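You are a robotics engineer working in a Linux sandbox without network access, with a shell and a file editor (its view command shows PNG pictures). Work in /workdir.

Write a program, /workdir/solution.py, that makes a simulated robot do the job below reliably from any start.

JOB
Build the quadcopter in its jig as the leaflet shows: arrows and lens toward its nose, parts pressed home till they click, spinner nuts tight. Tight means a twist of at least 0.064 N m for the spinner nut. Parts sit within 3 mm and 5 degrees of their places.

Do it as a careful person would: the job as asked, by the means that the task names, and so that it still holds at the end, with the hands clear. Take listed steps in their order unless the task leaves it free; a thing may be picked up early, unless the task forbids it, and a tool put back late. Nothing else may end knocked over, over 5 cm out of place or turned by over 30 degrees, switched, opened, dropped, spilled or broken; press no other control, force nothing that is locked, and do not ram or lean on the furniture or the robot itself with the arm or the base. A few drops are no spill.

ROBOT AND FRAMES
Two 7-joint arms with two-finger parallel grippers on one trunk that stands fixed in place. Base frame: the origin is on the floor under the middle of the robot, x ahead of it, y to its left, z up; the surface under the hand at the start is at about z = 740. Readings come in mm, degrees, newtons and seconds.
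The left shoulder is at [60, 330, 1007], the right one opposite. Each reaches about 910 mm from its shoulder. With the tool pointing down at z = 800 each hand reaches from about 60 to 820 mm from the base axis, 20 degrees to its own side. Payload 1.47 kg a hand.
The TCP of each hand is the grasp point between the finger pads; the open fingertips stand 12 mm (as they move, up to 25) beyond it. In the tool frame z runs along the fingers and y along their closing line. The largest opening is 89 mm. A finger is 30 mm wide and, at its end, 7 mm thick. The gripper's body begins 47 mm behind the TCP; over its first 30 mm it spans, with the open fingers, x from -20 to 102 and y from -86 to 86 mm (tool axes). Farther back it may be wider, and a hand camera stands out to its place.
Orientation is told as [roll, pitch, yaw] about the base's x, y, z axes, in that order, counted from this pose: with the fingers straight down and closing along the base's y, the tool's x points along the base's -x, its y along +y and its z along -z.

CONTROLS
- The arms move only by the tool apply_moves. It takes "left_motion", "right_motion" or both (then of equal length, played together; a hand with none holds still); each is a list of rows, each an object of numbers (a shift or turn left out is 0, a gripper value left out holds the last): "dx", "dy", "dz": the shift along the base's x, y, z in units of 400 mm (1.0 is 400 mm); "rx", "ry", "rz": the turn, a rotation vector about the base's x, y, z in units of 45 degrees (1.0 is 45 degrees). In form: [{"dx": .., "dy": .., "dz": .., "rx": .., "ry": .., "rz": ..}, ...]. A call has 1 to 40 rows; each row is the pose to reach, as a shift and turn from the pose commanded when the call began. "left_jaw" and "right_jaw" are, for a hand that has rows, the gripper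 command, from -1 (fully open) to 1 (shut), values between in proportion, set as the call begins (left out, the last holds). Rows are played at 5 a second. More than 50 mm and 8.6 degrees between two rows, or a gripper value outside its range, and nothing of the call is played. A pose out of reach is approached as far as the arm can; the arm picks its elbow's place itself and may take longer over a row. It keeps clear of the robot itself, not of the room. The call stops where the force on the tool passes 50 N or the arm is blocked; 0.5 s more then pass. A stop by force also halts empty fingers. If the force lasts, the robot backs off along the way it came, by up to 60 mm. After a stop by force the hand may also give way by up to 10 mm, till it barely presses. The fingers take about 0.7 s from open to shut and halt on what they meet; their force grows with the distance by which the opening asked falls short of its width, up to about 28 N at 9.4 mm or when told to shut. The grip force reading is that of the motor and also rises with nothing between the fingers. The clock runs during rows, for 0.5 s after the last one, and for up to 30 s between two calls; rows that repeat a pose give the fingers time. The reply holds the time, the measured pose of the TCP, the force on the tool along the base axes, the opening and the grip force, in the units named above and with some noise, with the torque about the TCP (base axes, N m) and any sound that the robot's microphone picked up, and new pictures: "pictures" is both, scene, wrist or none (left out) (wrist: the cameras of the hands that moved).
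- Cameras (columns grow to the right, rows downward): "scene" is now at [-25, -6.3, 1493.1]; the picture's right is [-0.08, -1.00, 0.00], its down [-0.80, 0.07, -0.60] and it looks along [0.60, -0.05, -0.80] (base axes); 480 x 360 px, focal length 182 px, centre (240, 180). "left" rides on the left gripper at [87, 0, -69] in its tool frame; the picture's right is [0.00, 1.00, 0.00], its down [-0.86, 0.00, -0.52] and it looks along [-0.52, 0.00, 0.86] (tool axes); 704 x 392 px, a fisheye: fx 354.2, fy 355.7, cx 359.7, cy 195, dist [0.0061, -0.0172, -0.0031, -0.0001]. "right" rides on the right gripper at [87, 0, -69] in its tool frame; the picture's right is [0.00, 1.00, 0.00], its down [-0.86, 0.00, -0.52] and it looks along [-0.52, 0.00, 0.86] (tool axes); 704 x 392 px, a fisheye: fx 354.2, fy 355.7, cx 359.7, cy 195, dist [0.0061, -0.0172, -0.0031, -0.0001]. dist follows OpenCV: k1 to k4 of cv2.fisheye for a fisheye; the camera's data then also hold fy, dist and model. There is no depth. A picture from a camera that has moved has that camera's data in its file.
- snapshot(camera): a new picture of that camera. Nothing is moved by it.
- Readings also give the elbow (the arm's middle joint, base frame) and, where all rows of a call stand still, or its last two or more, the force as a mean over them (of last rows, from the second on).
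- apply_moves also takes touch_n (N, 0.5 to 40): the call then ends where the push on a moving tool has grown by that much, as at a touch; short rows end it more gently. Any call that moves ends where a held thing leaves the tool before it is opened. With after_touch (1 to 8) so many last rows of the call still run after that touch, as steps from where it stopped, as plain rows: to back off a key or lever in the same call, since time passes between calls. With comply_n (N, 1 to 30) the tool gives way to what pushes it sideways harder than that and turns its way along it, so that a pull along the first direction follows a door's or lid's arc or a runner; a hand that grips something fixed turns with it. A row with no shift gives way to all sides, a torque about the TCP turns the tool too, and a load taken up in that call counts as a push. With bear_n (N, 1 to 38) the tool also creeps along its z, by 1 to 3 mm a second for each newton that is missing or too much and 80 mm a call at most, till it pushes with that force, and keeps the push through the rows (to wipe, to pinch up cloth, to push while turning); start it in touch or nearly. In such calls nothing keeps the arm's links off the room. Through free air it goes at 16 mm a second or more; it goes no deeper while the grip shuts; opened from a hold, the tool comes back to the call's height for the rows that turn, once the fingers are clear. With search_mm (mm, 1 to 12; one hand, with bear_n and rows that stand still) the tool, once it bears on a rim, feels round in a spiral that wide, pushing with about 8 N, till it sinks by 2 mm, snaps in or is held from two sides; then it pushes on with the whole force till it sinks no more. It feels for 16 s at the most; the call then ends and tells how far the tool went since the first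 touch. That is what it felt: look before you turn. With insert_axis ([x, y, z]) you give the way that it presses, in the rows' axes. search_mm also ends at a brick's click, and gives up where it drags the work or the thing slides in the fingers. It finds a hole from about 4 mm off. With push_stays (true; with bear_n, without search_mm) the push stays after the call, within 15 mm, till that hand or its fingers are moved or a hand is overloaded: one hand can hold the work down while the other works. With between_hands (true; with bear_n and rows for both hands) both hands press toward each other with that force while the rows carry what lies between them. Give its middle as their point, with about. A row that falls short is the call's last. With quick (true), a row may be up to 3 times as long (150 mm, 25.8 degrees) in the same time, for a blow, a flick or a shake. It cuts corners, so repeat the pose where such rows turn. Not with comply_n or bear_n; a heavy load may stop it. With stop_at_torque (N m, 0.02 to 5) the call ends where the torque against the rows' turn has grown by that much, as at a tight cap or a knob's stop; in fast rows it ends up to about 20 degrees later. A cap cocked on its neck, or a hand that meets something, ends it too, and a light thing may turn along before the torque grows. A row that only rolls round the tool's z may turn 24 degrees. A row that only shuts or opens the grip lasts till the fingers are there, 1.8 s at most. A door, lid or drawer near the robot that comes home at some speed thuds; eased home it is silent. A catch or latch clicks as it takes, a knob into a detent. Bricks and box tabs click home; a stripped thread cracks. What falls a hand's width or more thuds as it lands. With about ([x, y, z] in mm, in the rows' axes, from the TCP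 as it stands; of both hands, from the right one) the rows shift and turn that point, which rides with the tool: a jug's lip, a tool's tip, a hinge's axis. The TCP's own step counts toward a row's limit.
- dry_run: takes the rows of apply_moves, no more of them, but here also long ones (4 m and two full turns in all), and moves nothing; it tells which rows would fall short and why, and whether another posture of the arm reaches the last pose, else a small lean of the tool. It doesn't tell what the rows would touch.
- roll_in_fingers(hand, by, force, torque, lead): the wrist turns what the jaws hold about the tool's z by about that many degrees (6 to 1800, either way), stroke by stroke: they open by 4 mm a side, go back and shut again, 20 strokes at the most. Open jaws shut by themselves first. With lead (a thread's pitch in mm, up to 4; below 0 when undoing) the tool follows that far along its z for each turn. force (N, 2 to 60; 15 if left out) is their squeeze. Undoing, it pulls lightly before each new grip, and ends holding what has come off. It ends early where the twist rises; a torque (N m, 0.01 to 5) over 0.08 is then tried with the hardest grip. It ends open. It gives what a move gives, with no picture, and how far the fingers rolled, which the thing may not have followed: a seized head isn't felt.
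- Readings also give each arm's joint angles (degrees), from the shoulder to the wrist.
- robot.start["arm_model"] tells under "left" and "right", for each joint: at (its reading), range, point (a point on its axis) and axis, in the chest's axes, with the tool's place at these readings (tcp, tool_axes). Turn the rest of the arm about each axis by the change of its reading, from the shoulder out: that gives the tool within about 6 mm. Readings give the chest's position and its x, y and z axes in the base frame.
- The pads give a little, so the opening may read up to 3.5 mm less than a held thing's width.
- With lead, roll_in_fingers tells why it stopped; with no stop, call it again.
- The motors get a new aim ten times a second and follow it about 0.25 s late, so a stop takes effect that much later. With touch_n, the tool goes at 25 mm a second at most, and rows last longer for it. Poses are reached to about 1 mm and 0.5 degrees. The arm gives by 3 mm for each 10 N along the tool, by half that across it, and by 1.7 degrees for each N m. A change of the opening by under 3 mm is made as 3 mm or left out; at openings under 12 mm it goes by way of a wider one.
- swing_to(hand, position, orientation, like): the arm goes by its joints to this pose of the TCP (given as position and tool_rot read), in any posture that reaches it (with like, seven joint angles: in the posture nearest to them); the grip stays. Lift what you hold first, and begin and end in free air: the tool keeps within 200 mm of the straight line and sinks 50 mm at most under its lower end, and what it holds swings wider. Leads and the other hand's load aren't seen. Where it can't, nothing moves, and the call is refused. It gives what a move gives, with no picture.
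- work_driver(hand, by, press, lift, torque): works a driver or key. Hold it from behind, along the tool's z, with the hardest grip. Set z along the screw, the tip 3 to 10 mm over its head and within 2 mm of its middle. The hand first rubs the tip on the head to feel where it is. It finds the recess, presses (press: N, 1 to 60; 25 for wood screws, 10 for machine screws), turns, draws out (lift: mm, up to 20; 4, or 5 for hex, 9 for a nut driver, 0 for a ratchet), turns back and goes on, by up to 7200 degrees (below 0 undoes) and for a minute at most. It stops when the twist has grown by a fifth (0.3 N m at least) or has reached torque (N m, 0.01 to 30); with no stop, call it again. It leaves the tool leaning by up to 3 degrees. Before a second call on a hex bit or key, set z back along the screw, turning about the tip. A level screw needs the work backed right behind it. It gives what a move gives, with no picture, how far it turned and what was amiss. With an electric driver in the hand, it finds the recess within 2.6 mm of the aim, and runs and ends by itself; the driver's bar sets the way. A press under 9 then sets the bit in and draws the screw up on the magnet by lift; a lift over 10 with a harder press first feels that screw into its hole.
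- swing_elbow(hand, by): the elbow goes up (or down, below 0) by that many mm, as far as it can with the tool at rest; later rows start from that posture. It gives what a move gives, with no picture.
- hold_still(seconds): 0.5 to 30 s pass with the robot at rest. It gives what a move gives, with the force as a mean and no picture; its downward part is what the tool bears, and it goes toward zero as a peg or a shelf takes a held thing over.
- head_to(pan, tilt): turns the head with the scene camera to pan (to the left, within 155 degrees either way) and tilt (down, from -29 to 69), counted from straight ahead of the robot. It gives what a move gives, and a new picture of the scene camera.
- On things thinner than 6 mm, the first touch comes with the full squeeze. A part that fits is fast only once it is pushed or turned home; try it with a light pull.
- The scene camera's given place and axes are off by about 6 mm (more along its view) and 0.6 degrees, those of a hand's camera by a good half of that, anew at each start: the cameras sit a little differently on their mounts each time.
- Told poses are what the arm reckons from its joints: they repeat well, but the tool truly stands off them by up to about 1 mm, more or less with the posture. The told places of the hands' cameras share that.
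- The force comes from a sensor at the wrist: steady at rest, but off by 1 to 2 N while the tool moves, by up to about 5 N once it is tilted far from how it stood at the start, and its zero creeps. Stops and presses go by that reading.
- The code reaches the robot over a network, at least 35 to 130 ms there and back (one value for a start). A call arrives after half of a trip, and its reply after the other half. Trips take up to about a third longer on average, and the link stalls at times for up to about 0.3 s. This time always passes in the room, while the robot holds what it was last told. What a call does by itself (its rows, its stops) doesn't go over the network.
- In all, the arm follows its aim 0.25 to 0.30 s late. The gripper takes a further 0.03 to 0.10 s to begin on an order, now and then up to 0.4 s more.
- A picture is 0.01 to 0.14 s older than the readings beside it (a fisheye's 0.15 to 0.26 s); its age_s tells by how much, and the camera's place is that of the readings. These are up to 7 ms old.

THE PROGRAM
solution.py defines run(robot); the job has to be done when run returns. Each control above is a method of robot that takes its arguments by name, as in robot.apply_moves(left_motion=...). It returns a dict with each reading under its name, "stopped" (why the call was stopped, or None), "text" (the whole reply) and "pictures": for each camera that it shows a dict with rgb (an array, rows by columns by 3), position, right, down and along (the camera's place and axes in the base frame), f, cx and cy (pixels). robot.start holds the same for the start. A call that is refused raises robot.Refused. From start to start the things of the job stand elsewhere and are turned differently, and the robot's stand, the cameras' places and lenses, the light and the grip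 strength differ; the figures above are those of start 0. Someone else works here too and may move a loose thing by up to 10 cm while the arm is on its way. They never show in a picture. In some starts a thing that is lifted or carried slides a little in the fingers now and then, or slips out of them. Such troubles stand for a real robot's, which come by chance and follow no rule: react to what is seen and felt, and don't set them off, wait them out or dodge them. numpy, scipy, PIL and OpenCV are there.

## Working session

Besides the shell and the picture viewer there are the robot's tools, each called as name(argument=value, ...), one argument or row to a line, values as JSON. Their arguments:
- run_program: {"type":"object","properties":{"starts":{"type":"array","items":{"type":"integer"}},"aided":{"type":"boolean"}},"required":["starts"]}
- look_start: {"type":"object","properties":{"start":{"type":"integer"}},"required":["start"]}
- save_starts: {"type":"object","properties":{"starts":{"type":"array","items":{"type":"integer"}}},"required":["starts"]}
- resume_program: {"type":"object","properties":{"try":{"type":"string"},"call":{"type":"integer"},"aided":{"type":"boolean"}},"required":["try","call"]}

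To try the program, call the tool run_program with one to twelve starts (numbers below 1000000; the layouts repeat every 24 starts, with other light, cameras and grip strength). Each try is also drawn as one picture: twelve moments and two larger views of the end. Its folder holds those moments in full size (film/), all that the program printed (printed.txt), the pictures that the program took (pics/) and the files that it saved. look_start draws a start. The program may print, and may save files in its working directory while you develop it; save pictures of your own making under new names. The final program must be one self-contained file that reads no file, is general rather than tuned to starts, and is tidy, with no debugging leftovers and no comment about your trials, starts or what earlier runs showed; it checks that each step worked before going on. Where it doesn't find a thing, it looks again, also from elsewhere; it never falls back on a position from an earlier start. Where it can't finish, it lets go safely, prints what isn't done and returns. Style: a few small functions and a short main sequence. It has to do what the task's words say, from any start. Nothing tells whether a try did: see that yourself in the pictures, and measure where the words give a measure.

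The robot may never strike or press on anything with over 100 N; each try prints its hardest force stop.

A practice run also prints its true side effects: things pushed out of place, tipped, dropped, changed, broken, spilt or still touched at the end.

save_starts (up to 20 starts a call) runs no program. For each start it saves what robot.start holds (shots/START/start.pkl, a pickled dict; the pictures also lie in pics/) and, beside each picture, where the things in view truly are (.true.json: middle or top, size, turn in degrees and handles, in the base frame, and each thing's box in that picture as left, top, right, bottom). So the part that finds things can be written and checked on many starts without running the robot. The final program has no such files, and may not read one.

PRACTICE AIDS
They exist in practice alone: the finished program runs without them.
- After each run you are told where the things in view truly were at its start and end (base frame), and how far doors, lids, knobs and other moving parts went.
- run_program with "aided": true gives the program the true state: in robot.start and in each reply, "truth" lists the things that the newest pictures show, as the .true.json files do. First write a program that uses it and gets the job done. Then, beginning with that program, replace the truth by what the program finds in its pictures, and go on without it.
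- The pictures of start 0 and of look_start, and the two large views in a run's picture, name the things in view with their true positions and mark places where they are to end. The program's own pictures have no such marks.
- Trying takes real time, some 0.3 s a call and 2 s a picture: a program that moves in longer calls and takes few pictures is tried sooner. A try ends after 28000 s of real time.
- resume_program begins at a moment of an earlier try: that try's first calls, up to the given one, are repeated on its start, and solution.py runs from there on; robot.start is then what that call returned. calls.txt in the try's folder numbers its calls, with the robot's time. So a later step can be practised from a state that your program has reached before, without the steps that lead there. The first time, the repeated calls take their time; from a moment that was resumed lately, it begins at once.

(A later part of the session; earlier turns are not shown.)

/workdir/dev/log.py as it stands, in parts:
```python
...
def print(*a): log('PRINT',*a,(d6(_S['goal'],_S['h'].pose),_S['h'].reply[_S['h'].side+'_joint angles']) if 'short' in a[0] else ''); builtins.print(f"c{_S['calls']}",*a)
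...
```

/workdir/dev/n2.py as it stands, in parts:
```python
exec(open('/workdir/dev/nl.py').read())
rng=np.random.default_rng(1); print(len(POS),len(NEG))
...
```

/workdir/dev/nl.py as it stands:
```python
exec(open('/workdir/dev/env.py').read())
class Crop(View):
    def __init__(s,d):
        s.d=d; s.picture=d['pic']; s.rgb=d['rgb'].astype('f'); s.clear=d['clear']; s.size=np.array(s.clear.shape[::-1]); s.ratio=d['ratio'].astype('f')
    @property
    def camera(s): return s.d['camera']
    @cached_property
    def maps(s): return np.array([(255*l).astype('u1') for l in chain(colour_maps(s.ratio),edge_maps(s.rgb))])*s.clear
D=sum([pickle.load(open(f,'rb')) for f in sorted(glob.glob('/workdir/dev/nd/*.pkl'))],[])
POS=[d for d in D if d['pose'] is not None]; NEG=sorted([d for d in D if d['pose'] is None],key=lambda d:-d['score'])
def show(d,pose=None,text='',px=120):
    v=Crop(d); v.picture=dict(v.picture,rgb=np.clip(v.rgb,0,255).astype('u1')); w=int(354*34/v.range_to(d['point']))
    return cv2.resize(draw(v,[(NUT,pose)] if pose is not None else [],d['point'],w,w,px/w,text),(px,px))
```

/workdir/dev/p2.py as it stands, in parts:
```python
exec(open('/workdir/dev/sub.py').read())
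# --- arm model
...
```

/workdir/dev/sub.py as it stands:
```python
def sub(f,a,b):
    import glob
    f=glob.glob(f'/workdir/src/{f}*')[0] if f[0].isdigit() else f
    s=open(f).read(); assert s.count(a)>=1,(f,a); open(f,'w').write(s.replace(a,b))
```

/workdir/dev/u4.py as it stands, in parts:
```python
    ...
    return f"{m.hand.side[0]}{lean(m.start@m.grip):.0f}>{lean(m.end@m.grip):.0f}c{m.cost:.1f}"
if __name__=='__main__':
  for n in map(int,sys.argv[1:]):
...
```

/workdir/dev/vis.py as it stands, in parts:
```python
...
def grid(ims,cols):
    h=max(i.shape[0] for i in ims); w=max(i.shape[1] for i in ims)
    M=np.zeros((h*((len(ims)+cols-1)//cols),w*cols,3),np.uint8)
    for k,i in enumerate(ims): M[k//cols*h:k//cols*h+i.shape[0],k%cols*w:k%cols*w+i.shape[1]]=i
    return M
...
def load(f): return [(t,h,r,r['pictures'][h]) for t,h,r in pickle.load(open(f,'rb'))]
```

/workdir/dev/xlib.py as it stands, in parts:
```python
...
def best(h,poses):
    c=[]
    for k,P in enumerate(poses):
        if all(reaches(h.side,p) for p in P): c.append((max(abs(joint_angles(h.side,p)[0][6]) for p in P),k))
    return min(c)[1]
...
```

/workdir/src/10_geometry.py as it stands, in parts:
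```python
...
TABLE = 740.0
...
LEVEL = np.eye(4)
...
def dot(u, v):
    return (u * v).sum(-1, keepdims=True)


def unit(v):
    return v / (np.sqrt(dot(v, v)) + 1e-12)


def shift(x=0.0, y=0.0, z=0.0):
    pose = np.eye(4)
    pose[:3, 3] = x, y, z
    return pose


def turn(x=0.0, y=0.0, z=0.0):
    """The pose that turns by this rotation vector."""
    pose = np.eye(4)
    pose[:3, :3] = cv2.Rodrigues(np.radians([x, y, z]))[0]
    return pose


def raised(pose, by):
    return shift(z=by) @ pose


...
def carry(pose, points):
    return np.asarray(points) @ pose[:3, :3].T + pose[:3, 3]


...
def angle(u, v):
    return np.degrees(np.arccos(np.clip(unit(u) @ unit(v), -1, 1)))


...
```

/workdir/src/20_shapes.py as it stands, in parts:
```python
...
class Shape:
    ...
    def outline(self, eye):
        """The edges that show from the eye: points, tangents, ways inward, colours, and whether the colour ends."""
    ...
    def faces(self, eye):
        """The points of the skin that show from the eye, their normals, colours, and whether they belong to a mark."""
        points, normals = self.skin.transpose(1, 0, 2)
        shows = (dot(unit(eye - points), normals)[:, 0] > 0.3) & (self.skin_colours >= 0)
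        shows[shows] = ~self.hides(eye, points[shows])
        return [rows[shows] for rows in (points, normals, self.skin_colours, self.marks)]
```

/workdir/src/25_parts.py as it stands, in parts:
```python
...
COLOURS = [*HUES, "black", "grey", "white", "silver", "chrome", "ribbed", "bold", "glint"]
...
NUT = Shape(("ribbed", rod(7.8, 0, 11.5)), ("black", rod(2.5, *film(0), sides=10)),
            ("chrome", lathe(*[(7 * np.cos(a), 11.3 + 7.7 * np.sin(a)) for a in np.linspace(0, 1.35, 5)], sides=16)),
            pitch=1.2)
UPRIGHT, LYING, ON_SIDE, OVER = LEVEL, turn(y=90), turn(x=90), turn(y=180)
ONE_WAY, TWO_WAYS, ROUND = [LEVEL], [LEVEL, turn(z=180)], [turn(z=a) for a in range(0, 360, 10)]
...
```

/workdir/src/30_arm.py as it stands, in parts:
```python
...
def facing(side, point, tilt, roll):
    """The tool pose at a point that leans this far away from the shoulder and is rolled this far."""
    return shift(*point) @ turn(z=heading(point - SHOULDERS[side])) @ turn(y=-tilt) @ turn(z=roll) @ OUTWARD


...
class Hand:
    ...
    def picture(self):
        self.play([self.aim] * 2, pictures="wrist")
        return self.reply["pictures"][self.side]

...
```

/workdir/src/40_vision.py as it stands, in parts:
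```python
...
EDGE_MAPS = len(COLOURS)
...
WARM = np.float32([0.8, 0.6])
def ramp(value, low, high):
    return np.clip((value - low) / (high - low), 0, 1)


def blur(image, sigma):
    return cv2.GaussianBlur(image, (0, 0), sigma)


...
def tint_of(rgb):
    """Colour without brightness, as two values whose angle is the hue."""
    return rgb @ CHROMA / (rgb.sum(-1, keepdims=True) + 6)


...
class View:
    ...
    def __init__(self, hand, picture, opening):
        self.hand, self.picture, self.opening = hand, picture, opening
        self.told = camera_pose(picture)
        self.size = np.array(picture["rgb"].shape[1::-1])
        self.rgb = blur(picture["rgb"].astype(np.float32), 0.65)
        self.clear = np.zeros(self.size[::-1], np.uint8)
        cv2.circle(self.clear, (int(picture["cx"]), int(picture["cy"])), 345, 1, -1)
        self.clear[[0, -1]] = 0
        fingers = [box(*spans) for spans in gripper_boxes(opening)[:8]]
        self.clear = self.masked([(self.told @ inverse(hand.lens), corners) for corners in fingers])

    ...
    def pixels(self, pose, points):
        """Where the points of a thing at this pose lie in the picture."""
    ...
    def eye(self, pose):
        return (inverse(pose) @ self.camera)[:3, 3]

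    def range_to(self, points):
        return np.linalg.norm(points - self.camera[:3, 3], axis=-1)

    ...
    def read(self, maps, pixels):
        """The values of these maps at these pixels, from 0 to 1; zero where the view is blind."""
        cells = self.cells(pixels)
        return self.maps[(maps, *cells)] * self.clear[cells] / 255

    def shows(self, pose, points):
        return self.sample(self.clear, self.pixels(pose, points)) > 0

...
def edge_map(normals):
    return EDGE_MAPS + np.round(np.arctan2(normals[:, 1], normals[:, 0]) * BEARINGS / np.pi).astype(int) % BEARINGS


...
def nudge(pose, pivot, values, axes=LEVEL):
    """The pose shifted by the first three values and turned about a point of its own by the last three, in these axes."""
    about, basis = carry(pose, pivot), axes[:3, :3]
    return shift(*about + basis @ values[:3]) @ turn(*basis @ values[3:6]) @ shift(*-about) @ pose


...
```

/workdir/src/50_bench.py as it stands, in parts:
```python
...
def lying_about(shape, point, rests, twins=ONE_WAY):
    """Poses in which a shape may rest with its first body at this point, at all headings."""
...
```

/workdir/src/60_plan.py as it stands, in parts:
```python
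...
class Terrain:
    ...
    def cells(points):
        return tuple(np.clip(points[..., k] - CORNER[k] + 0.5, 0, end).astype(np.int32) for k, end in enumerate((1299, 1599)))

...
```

View /workdir/v/a.png

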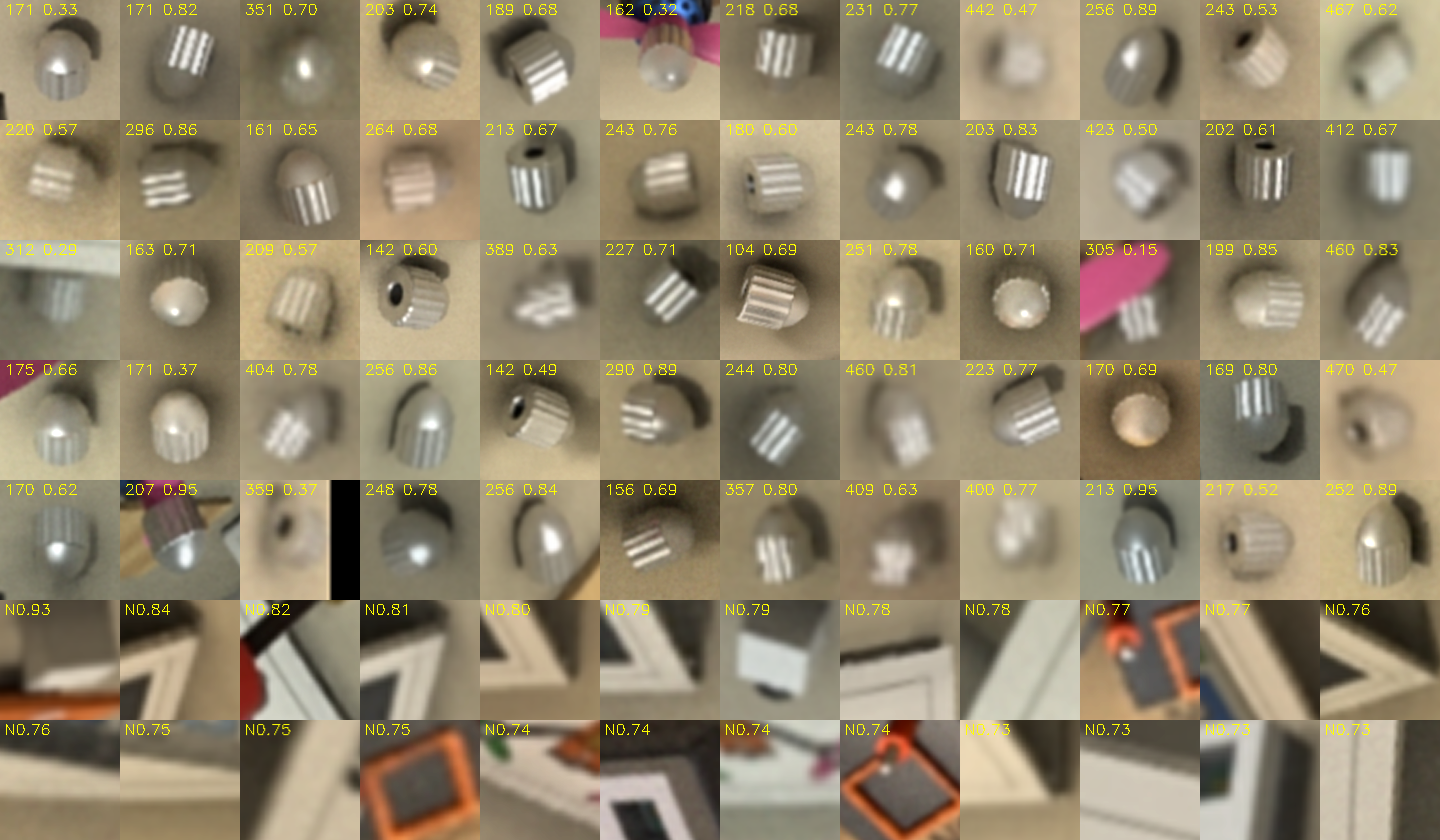

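```bash
cd /workdir; cat > dev/nf.py <<'E'
exec(open('/workdir/dev/nl.py').read())
XM=['chrome','bold','glint','black','speck','bright','dim','one','busy','warm','streak']
class FCrop(Crop):
    @cached_property
    def X(s):
        m=s.maps; level=s.ratio.mean(2); tint=tint_of(blur(s.ratio,0.7)*120)
        ex=[ramp(level/blur(level,4),0.8,0.5),ramp(level,1.0,1.3),ramp(level,0.9,0.6),np.ones_like(level),m[EDGE_MAPS:].max(0)/255,ramp(tint@WARM,0.0,0.08),ramp(abs(level-blur(level,1.5))/level,0.02,0.1)]
        return np.concatenate([m[[COLOURS.index(c) for c in XM[:4]]]/255,np.array(ex)*s.clear,m[EDGE_MAPS:]/255]).astype('f').transpose(1,2,0).copy()
ZONES=['rim','seam','near','far','ribs','ribs up','dome','dome up','dome top','base','hole','under']
NAMES=[(z,m) for z in ZONES for m in XM+['along','across']+(['normal','tangent'] if z in ZONES[:4] else [])]
def zones(v,pose):
    _,px,nm,col,ends=v.outline(NUT,pose); F=NUT.faces(v.eye(pose)); sh=v.shows(pose,F[0]); points,normals,paint,marks=(c[sh] for c in F)
    if sh.sum()<5 or ends.sum()<5: return None
    skin,sight=v.pixels(pose,points),unit(v.eye(pose)-points); facing=dot(sight,normals)
    rise=(2*facing*normals-sight)@pose[2,:3]; facing=facing[:,0]/facing.sum()
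    mm=v.picture['f']/v.range_to(pose[:3,3]); dome=paint==COLOURS.index('chrome'); ribs=~dome&(abs(normals[:,2])<0.5); base=~dome&~ribs&~marks
    up=ramp(rise,0.1,0.8); sq=lambda w,k=0.5:w/(w.sum()+1e-6)**k
    e=ends/ends.sum()
    return [(px,e,nm),(px,~ends/ends.sum(),nm),(px+2*mm*nm,e,nm),(px+6*mm*nm,e,nm),(skin,sq(facing*ribs),None),(skin,sq(facing*ribs*up),None),(skin,sq(facing*dome),None),(skin,sq(facing*dome*up),None),
      (skin,sq(facing*dome*ramp(rise,0.8,1)),None),(skin,sq(facing*base),None),(skin,4*sq(facing*marks),None),(skin,sq(facing*~marks*ramp(rise,0,-0.4)),None)]
NX=len(XM)
def feats(v,pose,offsets=np.zeros((1,3))):
    Z=zones(v,pose)
    if Z is None: return np.zeros((len(offsets),len(NAMES)),'f')
    mid=carry(pose,NUT.middle); moved=v.pixels(LEVEL,mid+offsets)-v.pixels(LEVEL,mid); axis=np.diff(v.pixels(pose,[(0,0,0),(0,0,1)]),axis=0); out=[]
    al,ac=(edge_map(a)[0]-EDGE_MAPS+NX for a in (axis[:,::-1]*(1,-1),axis))
    for px,w,nm in Z:
        k=w>0; px,w=px[k],w[k].astype('f'); r,c=v.cells(px+moved[:,None]); G=v.X[r,c]
        S=np.einsum('opm,p->om',G,w); out+=[S[:,:NX],S[:,[al,ac]]]
        if nm is not None: out+=[np.stack([G[:,np.arange(len(px)),edge_map(d)-EDGE_MAPS+NX]@w for d in (nm[k],nm[k][:,::-1]*(1,-1))],1)]
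    return np.hstack(out)
def gridof(r,p): l=np.arange(-r,r+.01,p); return np.array([(a,b,0) for a in l for b in l])
G1,G2=gridof(2,1),gridof(6,1.5)
REST=lambda p,z0:[raised(q,z0) for q in lying_about(NUT,p,[(LYING,0),(UPRIGHT,0),(OVER,0)],ROUND)]
def mine(d,w,rng):
    """rows: (kind, features, loss)"""
    v=FCrop(d); rows=[]; pose=d['pose']; z0=0
    if pose is not None:
        lying=abs(pose[2,2])<0.5; best=None; z0=carry(pose,NUT.corners)[:,2].min()-TABLE
        for a in ((-6,0,6) if lying else (0,)):
            q=nudge(pose,NUT.middle,(0,0,0,0,0,a)); F=feats(v,q,G1); s=F@w-0.01*np.linalg.norm(G1,axis=1); k=s.argmax()
            if best is None or s[k]>best[0]: best=(s[k],F[k],shift(*G1[k])@q)
        _,P,pose=best; core=carry(pose,NUT.solids[0].middle)
    else: P=None; core=d['point']
    poses=REST(core,z0); poses=[q for q in poses[:24] if rng.random()<0.6]+poses[24:]
    poses+=[shift(*core)@turn(z=rng.uniform(0,360))@turn(y=rng.choice([30,45,60,120,140]))@shift(*-NUT.solids[0].middle) for _ in range(5)]
    if pose is not None: poses+=[pose,nudge(pose,NUT.solids[0].middle,(0,0,0,0,0,180))]
    for q in poses:
        F=feats(v,q,G2); s=F@w
        if pose is None: loss=np.zeros(len(G2))
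        else: loss=np.maximum(ramp(angle(q[:3,2],pose[:3,2]),12,70),0.7*ramp(np.linalg.norm(carry(q,NUT.solids[0].middle)+G2-core,axis=1),1.5,6))
        k=(s+0.2*loss).argmax(); rows.append((s[k]+0.2*loss[k],F[k],loss[k],angle(q[:3,2],pose[:3,2]) if pose is not None else 0))
    rows.sort(key=lambda r:-r[0])
    return P,[r[1:] for r in rows[:4]],float(v.range_to(d['point']))
W0=np.zeros(len(NAMES),'f')
for key,val in {('rim','normal'):0.4,('near','chrome'):-0.3,('dome up','chrome'):0.4,('ribs up','chrome'):0.4,('ribs','along'):0.5,('ribs','across'):-0.5,('hole','speck'):0.2,('ribs','bold'):-0.4,('dome','bold'):-0.4,('dome top','glint'):0.2}.items(): W0[NAMES.index(key)]=val
E
cat > dev/nt.py <<'E'
exec(open('/workdir/dev/nf.py').read())
from multiprocessing import Pool
from scipy.optimize import minimize
ALL=POS+NEG[:700]+NEG[700::6]
def job(a): return mine(ALL[a[0]],a[1],np.random.default_rng(a[2]+a[0]))
def fit(store,w,mask=None,l1=0.0006):
    A,B,C=[],[],[]
    for i,(P,rows,r) in store.items():
        far=ramp(r,260,440); wt=1-0.6*far
        if P is not None:
            A+=[P,-P]; B+=[0.75-0.25*far,-1.0]; C+=[1.5*wt,0.5]
            for F,loss,_ in rows:
                if loss>0.1: A.append(P-F); B.append(0.25*loss*(1-0.6*far)); C.append(3*wt/len(rows))
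        else:
            for F,_,_ in rows: A.append(-F); B.append(-0.25); C.append(1.5/len(rows))
    A,B,C=np.array(A,float),np.array(B),np.array(C)/len(store); mask=np.ones(len(w),bool) if mask is None else mask; A=A[:,mask]
    def f(x):
        m=B-A@x; h=np.clip(m,0,0.2); ab=np.sqrt(x*x+1e-4)
        return C@(h*(m-h/2))*5+l1*ab.sum(), -(C*h*5)@A+l1*x/ab
    r=minimize(f,w[mask],jac=True,method='L-BFGS-B',options=dict(maxiter=400)); out=np.zeros(len(w),'f'); out[mask]=r.x; return out,r.fun-l1*np.sqrt(r.x**2+1e-4).sum()
def report(res,w):
    for lo,hi in ((0,260),(260,500)):
        P=[(p@w,max([F@w for F,l,a in rows if a>45]+[-1])) for p,rows,r in res if p is not None and lo<r<=hi]; N=[max(F@w for F,_,_ in rows) for p,rows,r in res if p is None and lo<r<=hi]; P=np.array(P)
        print(f'  r{lo}: pos pct',np.percentile(P[:,0],[2,10,50]),'wrong',(P[:,1]>P[:,0]).mean().round(3),'neg pct',np.percentile(N,[50,90,99]),flush=True)
if __name__=='__main__':
    w,store,mask=pickle.load(open('dev/nw.pkl','rb')) if os.path.exists('dev/nw.pkl') else (W0,{},None)
    with Pool(2) as pool:
        for it in range(int(sys.argv[1])):
            t0=time.time(); res=pool.map(job,[(i,w,int(t0)) for i in range(len(ALL))],20); report(res,w)
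            for i,(P,rows,r) in enumerate(res): store[i]=(P,(rows+store[i][1])[:12] if i in store else rows,r)
            w,l=fit(store,w,mask); print(it,l,(abs(w)>0.03).sum(),round(time.time()-t0),flush=True); pickle.dump((w,store,mask),open('dev/nw.pkl','wb'))
    print({NAMES[k]:round(float(w[k]),2) for k in np.argsort(-abs(w))[:40]})
E
rm -f dev/nw.pkl; time python dev/nt.py 3
```

```text
multiprocessing.pool.RemoteTraceback: 
"""
Traceback (most recent call last):
  File "/workdir/dev/nt.py", line 5, in job
    def job(a): return mine(ALL[a[0]],a[1],np.random.default_rng(a[2]+a[0]))
                       ~~~~^^^^^^^^^^^^^^^^^^^^^^^^^^^^^^^^^^^^^^^^^^^^^^^^^
  File "<string>", line 41, in mine
  File "<string>", line 23, in feats
  File "<string>", line 12, in zones
  File "/workdir/src/40_vision.py", line 150, in outline
    shown = self.shows(pose, rows[0])
  File "/workdir/src/40_vision.py", line 145, in shows
    return self.sample(self.clear, self.pixels(pose, points)) > 0
           ~~~~~~~~~~~^^^^^^^^^^^^^^^^^^^^^^^^^^^^^^^^^^^^^^^
  File "/workdir/src/40_vision.py", line 137, in sample
    return mask[self.cells(pixels)]
           ~~~~^^^^^^^^^^^^^^^^^^^^
IndexError: index -1 is out of bounds for axis 1 with size 0
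"""

The above exception was the direct cause of the following exception:

Traceback (most recent call last):
  File "/workdir/dev/nt.py", line 29, in <module>
    t0=time.time(); res=pool.map(job,[(i,w,int(t0)) for i in range(len(ALL))],20); report(res,w)
                        ~~~~~~~~^^^^^^^^^^^^^^^^^^^^^^^^^^^^^^^^^^^^^^^^^^^^^^^^^
IndexError: index -1 is out of bounds for axis 1 with size 0

real	1m15.458s
user	2m28.167s
sys	0m0.391s
```

```bash
cd /workdir; python - <<'E'
exec(open('dev/sub.py').read())
sub('40','self.clear[[0, -1]] = 0','self.clear[[0, -1]] = self.clear[:, [0, -1]] = 0')
sub('dev/nl.py',"POS=[d","D=[d for d in D if min(d['clear'].shape)>44]\nPOS=[d")
E
time python dev/nt.py 3
```

```text
  r0: pos pct [0.2  0.29 0.6 ] wrong 0.211 neg pct [0.44 0.56 0.63]
  r260: pos pct [0.3  0.41 0.56] wrong 0.245 neg pct [0.54 0.62 0.67]
0 0.012579356532590123 60 79
  r0: pos pct [0.69 0.78 0.89] wrong 0.606 neg pct [0.77 1.13 1.33]
  r260: pos pct [0.6  0.67 0.81] wrong 0.701 neg pct [0.76 0.98 1.24]
1 0.017569680195259313 61 75
  r0: pos pct [0.6  0.73 0.9 ] wrong 0.068 neg pct [0.35 0.56 0.69]
  r260: pos pct [0.5  0.59 0.76] wrong 0.085 neg pct [0.23 0.4  0.55]
2 0.02078821245541835 65 75
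{('seam', 'normal'): 1.18, ('dome up', 'bold'): 0.91, ('dome up', 'chrome'): 0.9, ('ribs', 'along'): 0.88, ('far', 'streak'): -0.83, ('rim', 'normal'): 0.66, ('seam', 'tangent'): -0.63, ('near', 'chrome'): -0.62, ('dome', 'streak'): -0.59, ('ribs up', 'across'): 0.53, ('ribs up', 'streak'): 0.5, ('rim', 'along'): -0.47, ('under', 'one'): 0.45, ('dome top', 'streak'): 0.43, ('ribs', 'busy'): -0.41, ('dome top', 'one'): -0.38, ('far', 'chrome'): -0.35, ('ribs up', 'dim'): -0.35, ('rim', 'dim'): 0.35, ('near', 'across'): -0.33, ('seam', 'along'): -0.33, ('ribs up', 'black'): 0.32, ('ribs', 'streak'): -0.3, ('rim', 'bright'): 0.3, ('hole', 'warm'): -0.28, ('dome up', 'dim'): -0.27, ('dome', 'warm'): -0.25, ('base', 'along'): 0.25, ('ribs', 'across'): 0.23, ('seam', 'one'): -0.22, ('dome up', 'glint'): 0.22, ('ribs', 'chrome'): 0.21, ('hole', 'streak'): 0.19, ('hole', 'busy'): -0.19, ('base', 'chrome'): -0.16, ('ribs', 'warm'): 0.16, ('dome', 'bright'): -0.15, ('under', 'chrome'): -0.15, ('dome up', 'one'): -0.15, ('rim', 'glint'): -0.15}
real	3m50.847s
user	7m34.162s
sys	0m0.616s
```

```bash
cd /workdir; python dev/nt.py 3 | cut -c1-1200; cat > dev/ns.py <<'E'
exec(open('/workdir/dev/nt.py').read().split("if __name__")[0])
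w,store,mask=pickle.load(open('dev/nw.pkl','rb')); target=int(sys.argv[1])
sd=np.array([F for P,rows,r in store.values() for F in [P if P is not None else rows[0][0],rows[0][0]]]).std(0)
mask=abs(w)*sd>0.002
while mask.sum()>target:
    w,l=fit(store,w,mask,0.0002); imp=np.where(mask,abs(w)*sd,9); n=max(1,(mask.sum()-target)//6)
    if n==1:
        c=[]
        for k in np.argsort(imp)[:5]: m=mask.copy(); m[k]=False; c.append((fit(store,w,m,0.0002)[1],k))
        mask[min(c)[1]]=False
    else: mask[np.argsort(imp)[:n]]=False
    print(mask.sum(),round(l,4),end='; ',flush=True)
w,l=fit(store,w,mask,0.0002); pickle.dump((w,store,mask),open('dev/nw.pkl','wb')); print({NAMES[k]:round(float(w[k]),2) for k in np.flatnonzero(mask)})
E
cp dev/nw.pkl dev/nw_full.pkl; time python dev/ns.py 24
```

```text
  r0: pos pct [0.57 0.72 0.89] wrong 0.061 neg pct [0.29 0.5  0.59]
  r260: pos pct [0.48 0.59 0.74] wrong 0.061 neg pct [0.18 0.34 0.5 ]
0 0.024844186893236933 71 74
  r0: pos pct [0.55 0.71 0.89] wrong 0.061 neg pct [0.28 0.47 0.54]
  r260: pos pct [0.49 0.6  0.74] wrong 0.075 neg pct [0.16 0.34 0.47]
1 0.026807733669461417 78 71
  r0: pos pct [0.56 0.7  0.88] wrong 0.051 neg pct [0.26 0.47 0.6 ]
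  r260: pos pct [0.46 0.6  0.75] wrong 0.048 neg pct [0.14 0.32 0.46]
2 0.026910891043512214 78 73
{('dome up', 'bold'): 1.31, ('seam', 'normal'): 1.19, ('dome up', 'chrome'): 1.13, ('ribs', 'along'): 0.89, ('ribs up', 'streak'): 0.79, ('far', 'streak'): -0.79, ('rim', 'normal'): 0.74, ('dome top', 'streak'): 0.72, ('ribs', 'across'): 0.69, ('seam', 'along'): -0.65, ('ribs', 'busy'): -0.63, ('rim', 'along'): -0.61, ('far', 'chrome'): -0.52, ('ribs up', 'dim'): -0.46, ('under', 'one'): 0.45, ('dome top', 'one'): -0.4, ('ribs up', 'busy'): -0.39, ('dome up', 'dim'): -0.39, ('dome up', 'one'): -0.38, ('dome', 'streak'): -0.38, ('near', 'chrome'): -0.37, ('dome', 'warm'): -0.33, ('hole', 'warm'): -0.3, ('ribs', 'chrome'): 0.27, ('base', 'dim'): -0.26, ('dome up', 'across'): 0.25, ('hole', 'dim'): 0.24, ('dome', 'bright'): -0.24, ('rim', 'bright'): 0.24, ('rim', 'dim'): 0.23, ('ribs up', 'black'): 0.23, ('seam', 'bright'): -0.22, ('near', 'along'): 0.22, ('ribs up', 'bold'): 0.21, ('base', 'warm'): 0.19, ('rim', 'across'): -0.18, ('rim', 'glint'): -0.17, ('seam', 'chrome'): -0.17, ('hole', 'speck'): 0.17, ('hole', 'one'): -0.17}
74 0.0227; 66 0.0228; 59 0.0231; 54 0.0236; 49 0.0243; 45 0.0258; 42 0.027; 39 0.0277; 37 0.0287; 35 0.0297; 34 0.0308; 33 0.0311; 32 0.0315; 31 0.0317; 30 0.0319; 29 0.0322; 28 0.0326; 27 0.0332; 26 0.0336; 25 0.0342; 24 0.0356; {('rim', 'dim'): 0.32, ('rim', 'normal'): 0.76, ('seam', 'along'): -1.76, ('seam', 'normal'): 1.39, ('near', 'chrome'): -0.64, ('far', 'chrome'): -0.63, ('far', 'streak'): -1.09, ('ribs', 'streak'): -0.72, ('ribs', 'along'): 1.08, ('ribs', 'across'): 1.15, ('ribs up', 'one'): 0.55, ('ribs up', 'busy'): -1.44, ('ribs up', 'streak'): 1.37, ('dome', 'bold'): -1.46, ('dome', 'streak'): -0.63, ('dome up', 'chrome'): 1.04, ('dome up',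 'bold'): 3.27, ('dome up', 'dim'): -0.87, ('dome top', 'one'): -0.88, ('dome top', 'streak'): 1.09, ('base', 'one'): 0.38, ('hole', 'dim'): 0.29, ('hole', 'one'): -0.29, ('under', 'across'): -0.65}
real	0m6.577s
user	0m6.330s
sys	0m0.200s
```

```bash
cd /workdir; python dev/nt.py 2 | cut -c1-900; cat > dev/n3.py <<'E'
exec(open('/workdir/dev/nt.py').read().split("if __name__")[0])
w,store,mask=pickle.load(open('dev/nw.pkl','rb'))
bad=sorted([(max([F@w for F,l,a in rows if a>45]+[-1])-P@w,i,P@w) for i,(P,rows,r) in store.items() if P is not None and r<260],reverse=True)
neg=sorted([(max(F@w for F,l,a in rows),i) for i,(P,rows,r) in store.items() if P is None],reverse=True)
cv2.imwrite('v/a.png',grid([show(ALL[i],ALL[i]['pose'],f"{p:.2f} {m:+.2f}") for m,i,p in bad[:48]]+[show(ALL[i],None,f'N{s:.2f}') for s,i in neg[:24]],12))
print([(ALL[i]['run'][1:3]+'_'+ALL[i]['run'][9:],ALL[i]['call']) for m,i,p in bad[:48]])
E
rm -f v/a.png; python dev/n3.py
```

```text
  r0: pos pct [0.53 0.7  0.91] wrong 0.081 neg pct [0.37 0.54 0.77]
  r260: pos pct [0.47 0.62 0.79] wrong 0.109 neg pct [0.15 0.4  0.61]
0 0.03760846121324917 23 69
  r0: pos pct [0.48 0.66 0.88] wrong 0.081 neg pct [0.33 0.48 0.77]
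  r260: pos pct [0.47 0.59 0.76] wrong 0.128 neg pct [0.15 0.39 0.56]
1 0.0408719085175186 23 72
{('seam', 'normal'): 1.45, ('seam', 'along'): -1.44, ('far', 'streak'): -1.18, ('dome top', 'streak'): 1.09, ('ribs up', 'streak'): 1.05, ('ribs', 'along'): 0.91, ('rim', 'normal'): 0.89, ('dome up', 'chrome'): 0.89, ('ribs', 'across'): 0.84, ('dome top', 'one'): -0.79, ('dome', 'streak'): -0.77, ('ribs up', 'busy'): -0.72, ('near', 'chrome'): -0.7, ('ribs', 'streak'): -0.61, ('dome up', 'dim'): -0.52, ('dome up', 'bold'): 0.49, ('far', 'chrome'): -0.36, ('under', 'across'): -0.36, ('ribs up', 'one'): 0.34, ('rim', 'dim'): 0.3, ('base', 'one'): 0.29, ('hole', 'one'): -0.14, ('hole', 'dim'): 0.09, ('dome', 'bold'): -0.01, ('rim', 'one'): 0.0, ('rim', 'busy'): 0.0, ('rim', 'streak'): 0.0, ('rim', 'warm'): 0.0, ('seam', 'chrome'): 0.0, ('rim', 'tangent'): 0.0, ('rim', 'across'): 0.0, ('rim', 'black'): 0.0, ('near', 'bold'): 0.0, ('seam', 'tangent'): 0.0, ('near', 'speck'): 0.0, ('near', 'gl
[('44_69', 917), ('44_66', 1067), ('41_20', 1104), ('44_66', 1093), ('44_66', 1055), ('41_14', 1117), ('41_20', 1110), ('44_66', 1053), ('44_69', 802), ('44_66', 1057), ('41_14', 1134), ('41_20', 1102), ('41_20', 1095), ('41_20', 1107), ('41_14', 1126), ('44_65', 888), ('44_69', 813), ('41_14', 1129), ('33_0', 125), ('41_14', 1124), ('41_20', 1072), ('44_65', 946), ('44_65', 930), ('36_1', 78), ('44_69', 804), ('44_66', 1072), ('41_20', 1066), ('44_65', 924), ('41_20', 1068), ('41_20', 1076), ('44_66', 1089), ('44_69', 808), ('44_66', 178), ('44_65', 872), ('44_66', 1062), ('44_69', 922), ('44_69', 920), ('44_69', 946), ('44_66', 1195), ('41_20', 1081), ('44_65', 909), ('44_65', 919), ('44_65', 937), ('42_42', 129), ('44_65', 895), ('44_65', 911), ('44_65', 907), ('44_69', 1178)]
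```

View /workdir/v/a.png

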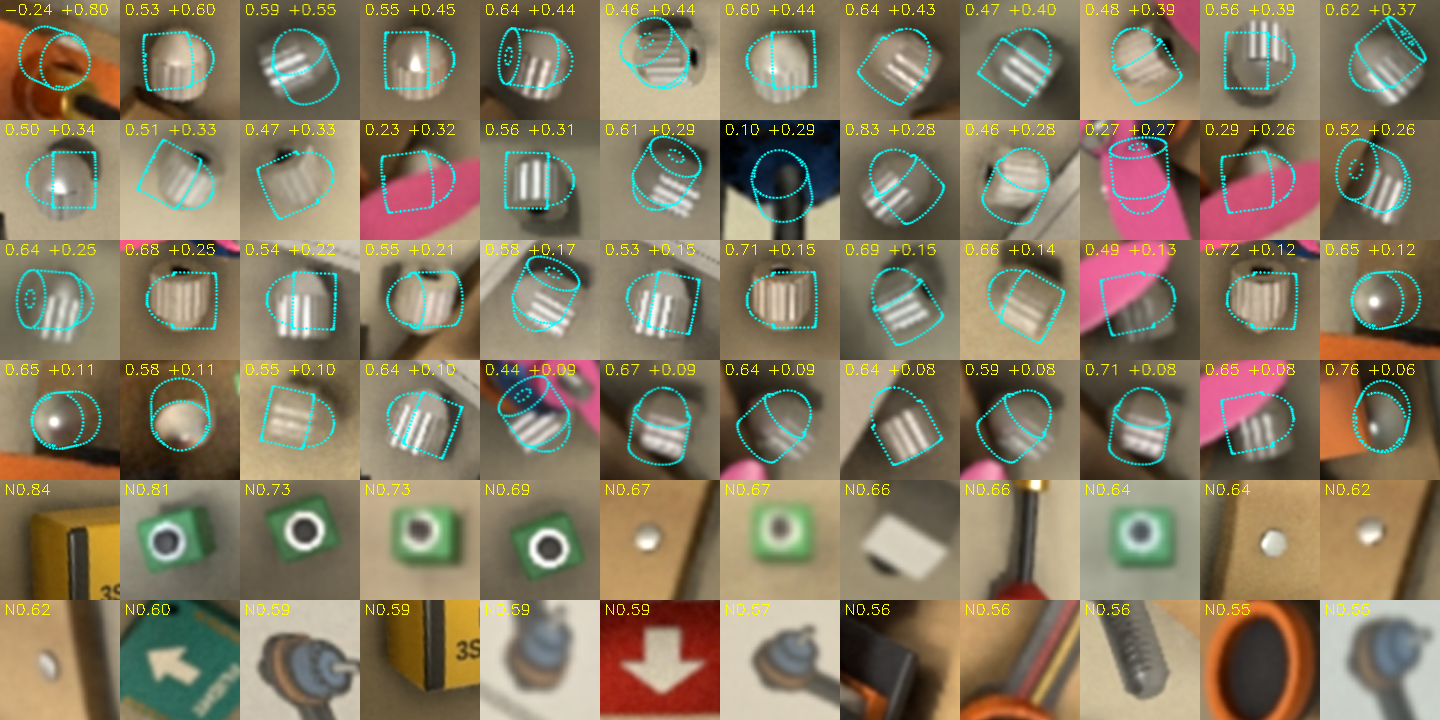

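```bash
cd /workdir; cat > dev/n4.py <<'E'
exec(open('/workdir/dev/nt.py').read().split("if __name__")[0])
w=pickle.load(open('dev/nw_full.pkl','rb'))[0]; G={}
for d in POS:
    if abs(d['pose'][2,2])<0.5: G.setdefault((d['run'],tuple(d['point'])),[]).append(d)
fix={}
for key,ds in G.items():
    ds=sorted(ds,key=lambda d:Crop(d).range_to(d['point']))[:6]; V=[FCrop(d) for d in ds]; A=np.arange(0,360,10)
    S=np.array([np.mean([(feats(v,nudge(ds[0]['pose'],NUT.middle,(0,0,0,0,0,a)),G1)@w).max() for v in V]) for a in A])
    if S.max()>S[0]+0.1 and 15<A[S.argmax()]<345: print(key[0],np.array(key[1]),len(G[key]),A[S.argmax()],S.max().round(2),S[0].round(2)); fix[key]=A[S.argmax()]
pickle.dump(fix,open('dev/nfix.pkl','wb'))
E
python dev/n4.py
```

```text
036_start1 [ 751. -283.  748.] 2 90 0.83 0.65
041_start14 [419. -95. 748.] 5 270 0.93 0.58
041_start20 [826. -27. 748.] 5 270 0.8 0.58
041_start20 [405.   3. 748.] 5 270 0.91 0.56
044_start66 [719. 163. 748.] 6 90 0.91 0.65
044_start66 [487. 244. 748.] 2 90 0.97 0.6
044_start69 [821. -91. 748.] 4 90 0.89 0.63
```

```bash
cd /workdir; python - <<'E'
exec(open('dev/sub.py').read())
sub('dev/nl.py',"POS=[d","""FIX=pickle.load(open('/workdir/dev/nfix.pkl','rb'))
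for d in D:
    a=FIX.get((d['run'],tuple(d['point'])))
    if a is not None and d['pose'] is not None: d['pose']=nudge(d['pose'],NUT.middle,(0,0,0,0,0,a))
D=[d for d in D if not (d['pose'] is not None and ((d['run'],d['point'][0]) in (('044_start65',611),('044_start69',689),('044_start69',690)) or (d['run'],d['call']) in (('033_start0',125),('044_start66',178))))]
POS=[d""")
sub('dev/nt.py',"A+=[P,-P]; B+=[0.75-0.25*far,-1.0]; C+=[1.5*wt,0.5]","up=ALL[i]['point'][2]>770; wt*=0.3 if up else 1; A+=[P,-P]; B+=[0.5 if up else 0.75-0.25*far,-0.95]; C+=[1.5*wt,0.5]")
sub('dev/nt.py',"method='L-BFGS-B',","method='L-BFGS-B',bounds=[(None,0) if m=='bold' else (0,0) if m in('busy','warm') or z=='dome top' and m=='one' else (None,None) for (z,m),k in zip(NAMES,mask) if k],")
sub('dev/nt.py',"    def f(x):\n","    l2=0.0008\n    def f(x):\n")
sub('dev/nt.py',"+l1*ab.sum(), -(C*h*5)@A+l1*x/ab","+l1*ab.sum()+l2*x@x, -(C*h*5)@A+l1*x/ab+2*l2*x")
sub('dev/nt.py',"[:40]})","[:40] if w[k]})")
import pickle
w=pickle.load(open('dev/nw_full.pkl','rb'))[0]; pickle.dump((w,{},None),open('dev/nw.pkl','wb'))
E
python dev/nt.py 5 | cut -c1-1200; cp dev/nw.pkl dev/nw_full2.pkl; python dev/ns.py 26
```

```text
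  r0: pos pct [0.67 0.76 0.89] wrong 0.005 neg pct [0.28 0.45 0.61]
  r260: pos pct [0.45 0.6  0.75] wrong 0.052 neg pct [0.14 0.32 0.46]
0 0.010217951255472042 55 69
  r0: pos pct [0.59 0.72 0.86] wrong 0.003 neg pct [0.24 0.38 0.61]
  r260: pos pct [0.5  0.59 0.7 ] wrong 0.054 neg pct [0.18 0.31 0.47]
1 0.010188711639369387 56 71
  r0: pos pct [0.58 0.71 0.84] wrong 0.003 neg pct [0.19 0.37 0.57]
  r260: pos pct [0.47 0.56 0.68] wrong 0.046 neg pct [0.14 0.29 0.43]
2 0.010537314323764544 57 69
  r0: pos pct [0.58 0.71 0.84] wrong 0.001 neg pct [0.2  0.36 0.54]
  r260: pos pct [0.47 0.55 0.68] wrong 0.03 neg pct [0.14 0.28 0.44]
3 0.01127754180877932 59 69
  r0: pos pct [0.58 0.71 0.84] wrong 0.003 neg pct [0.2  0.34 0.52]
  r260: pos pct [0.46 0.54 0.67] wrong 0.033 neg pct [0.12 0.28 0.44]
4 0.011261532987884891 61 71
{('rim', 'normal'): 0.93, ('seam', 'normal'): 0.65, ('dome up', 'chrome'): 0.57, ('ribs', 'along'): 0.54, ('near', 'chrome'): -0.41, ('rim', 'along'): -0.39, ('far', 'streak'): -0.38, ('ribs up', 'dim'): -0.35, ('seam', 'across'): 0.31, ('ribs up', 'chrome'): 0.31, ('dome', 'streak'): -0.3, ('seam', 'tangent'): -0.29, ('seam', 'along'): -0.27, ('dome up', 'dim'): -0.26, ('far', 'dim'): -0.25, ('under', 'one'): 0.25, ('rim', 'tangent'): -0.24, ('dome up', 'glint'): 0.22, ('near', 'along'): -0.22, ('base', 'dim'): -0.21, ('dome', 'across'): -0.21, ('under', 'streak'): -0.19, ('under', 'black'): -0.18, ('ribs up', 'along'): 0.18, ('far', 'bold'): -0.16, ('under', 'dim'): 0.15, ('near', 'dim'): 0.14, ('near', 'black'): 0.14, ('hole', 'streak'): 0.13, ('dome top', 'chrome'): -0.12, ('base', 'one'): 0.11, ('hole', 'one'): -0.11, ('rim', 'dim'): 0.1, ('seam', 'bright'): -0.1, ('under', 'chrome'): -0.09, ('hole', 'dim'): 0.08, ('base', 'black'): -0.08, ('hole',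 'black'): 0.08, ('hole', 'speck'): 0.08, ('rim', 'streak'): -0.08}
60 0.0106; 55 0.0107; 51 0.0109; 47 0.0112; 44 0.0116; 41 0.0118; 39 0.0121; 37 0.0123; 36 0.0124; 35 0.0124; 34 0.0125; 33 0.0125; 32 0.0126; 31 0.0128; 30 0.013; 29 0.0132; 28 0.0133; 27 0.0134; 26 0.0136; {('rim', 'along'): -0.41, ('rim', 'normal'): 0.96, ('seam', 'along'): -0.59, ('seam', 'normal'): 0.97, ('near', 'chrome'): -0.65, ('near', 'dim'): 0.17, ('near', 'along'): -0.33, ('far', 'bold'): -0.28, ('far', 'dim'): -0.23, ('far', 'streak'): -0.5, ('ribs', 'along'): 0.74, ('ribs up', 'chrome'): 0.32, ('ribs up', 'dim'): -0.47, ('dome', 'streak'): -0.35, ('dome up', 'chrome'): 0.62, ('dome up', 'glint'): 0.23, ('dome up', 'dim'): -0.37, ('dome up', 'one'): -0.15, ('base', 'dim'): -0.34, ('base', 'one'): 0.27, ('hole', 'dim'): 0.14, ('hole', 'one'): -0.19, ('hole', 'streak'): 0.26, ('under', 'black'): -0.35, ('under', 'dim'): 0.38, ('under', 'streak'): -0.39}
```

```bash
cd /workdir; python dev/nt.py 1 | cut -c1-200; python dev/ns.py 22 | tail -1 | cut -c1-60; python dev/nt.py 3 | cut -c1-900
```

```text
  r0: pos pct [0.55 0.69 0.84] wrong 0.003 neg pct [0.17 0.34 0.56]
  r260: pos pct [0.47 0.57 0.71] wrong 0.057 neg pct [0.14 0.3  0.43]
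0 0.013937676228277232 26 67
{('rim', 'normal'): 0.96, ('seam', 'normal'): 0.95, ('ribs', 'along'): 0.72, ('near', 'chrome'): -0.62, ('dome up', 'chrome'): 0.57, ('far', 'streak'): -0.53, ('seam', 'along'): -0.51, ('under', 'stre
25 0.0136; 24 0.0137; 23 0.014; 22 0.0142; {('rim', 'along')
  r0: pos pct [0.55 0.7  0.84] wrong 0.004 neg pct [0.17 0.35 0.57]
  r260: pos pct [0.45 0.56 0.7 ] wrong 0.071 neg pct [0.13 0.29 0.45]
0 0.01474122864292139 22 69
  r0: pos pct [0.54 0.69 0.83] wrong 0.003 neg pct [0.19 0.36 0.58]
  r260: pos pct [0.45 0.55 0.69] wrong 0.071 neg pct [0.14 0.31 0.45]
1 0.015023290134417885 22 70
  r0: pos pct [0.55 0.69 0.83] wrong 0.003 neg pct [0.2  0.37 0.56]
  r260: pos pct [0.44 0.55 0.69] wrong 0.068 neg pct [0.15 0.3  0.45]
2 0.01501667959555822 22 70
{('rim', 'normal'): 0.99, ('seam', 'normal'): 0.98, ('ribs', 'along'): 0.76, ('near', 'chrome'): -0.7, ('far', 'streak'): -0.56, ('dome up', 'chrome'): 0.56, ('seam', 'along'): -0.51, ('under', 'streak'): -0.46, ('ribs up', 'dim'): -0.44, ('rim', 'along'): -0.37, ('dome up', 'dim'): -0.36, ('dome', 'streak'): -0.34, ('under', 'dim'): 0.32, ('ribs up', 'chrome'): 0.29, ('near', 'along'): -0.29, ('base', 'dim'): -0.29, ('hole', 'streak'): 0.28, ('far', 'bold'): -0.27, ('base', 'one'): 0.21, ('dome up', 'glint'): 0.2, ('hole', 'one'): -0.2, ('hole', 'dim'): 0.18}
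```

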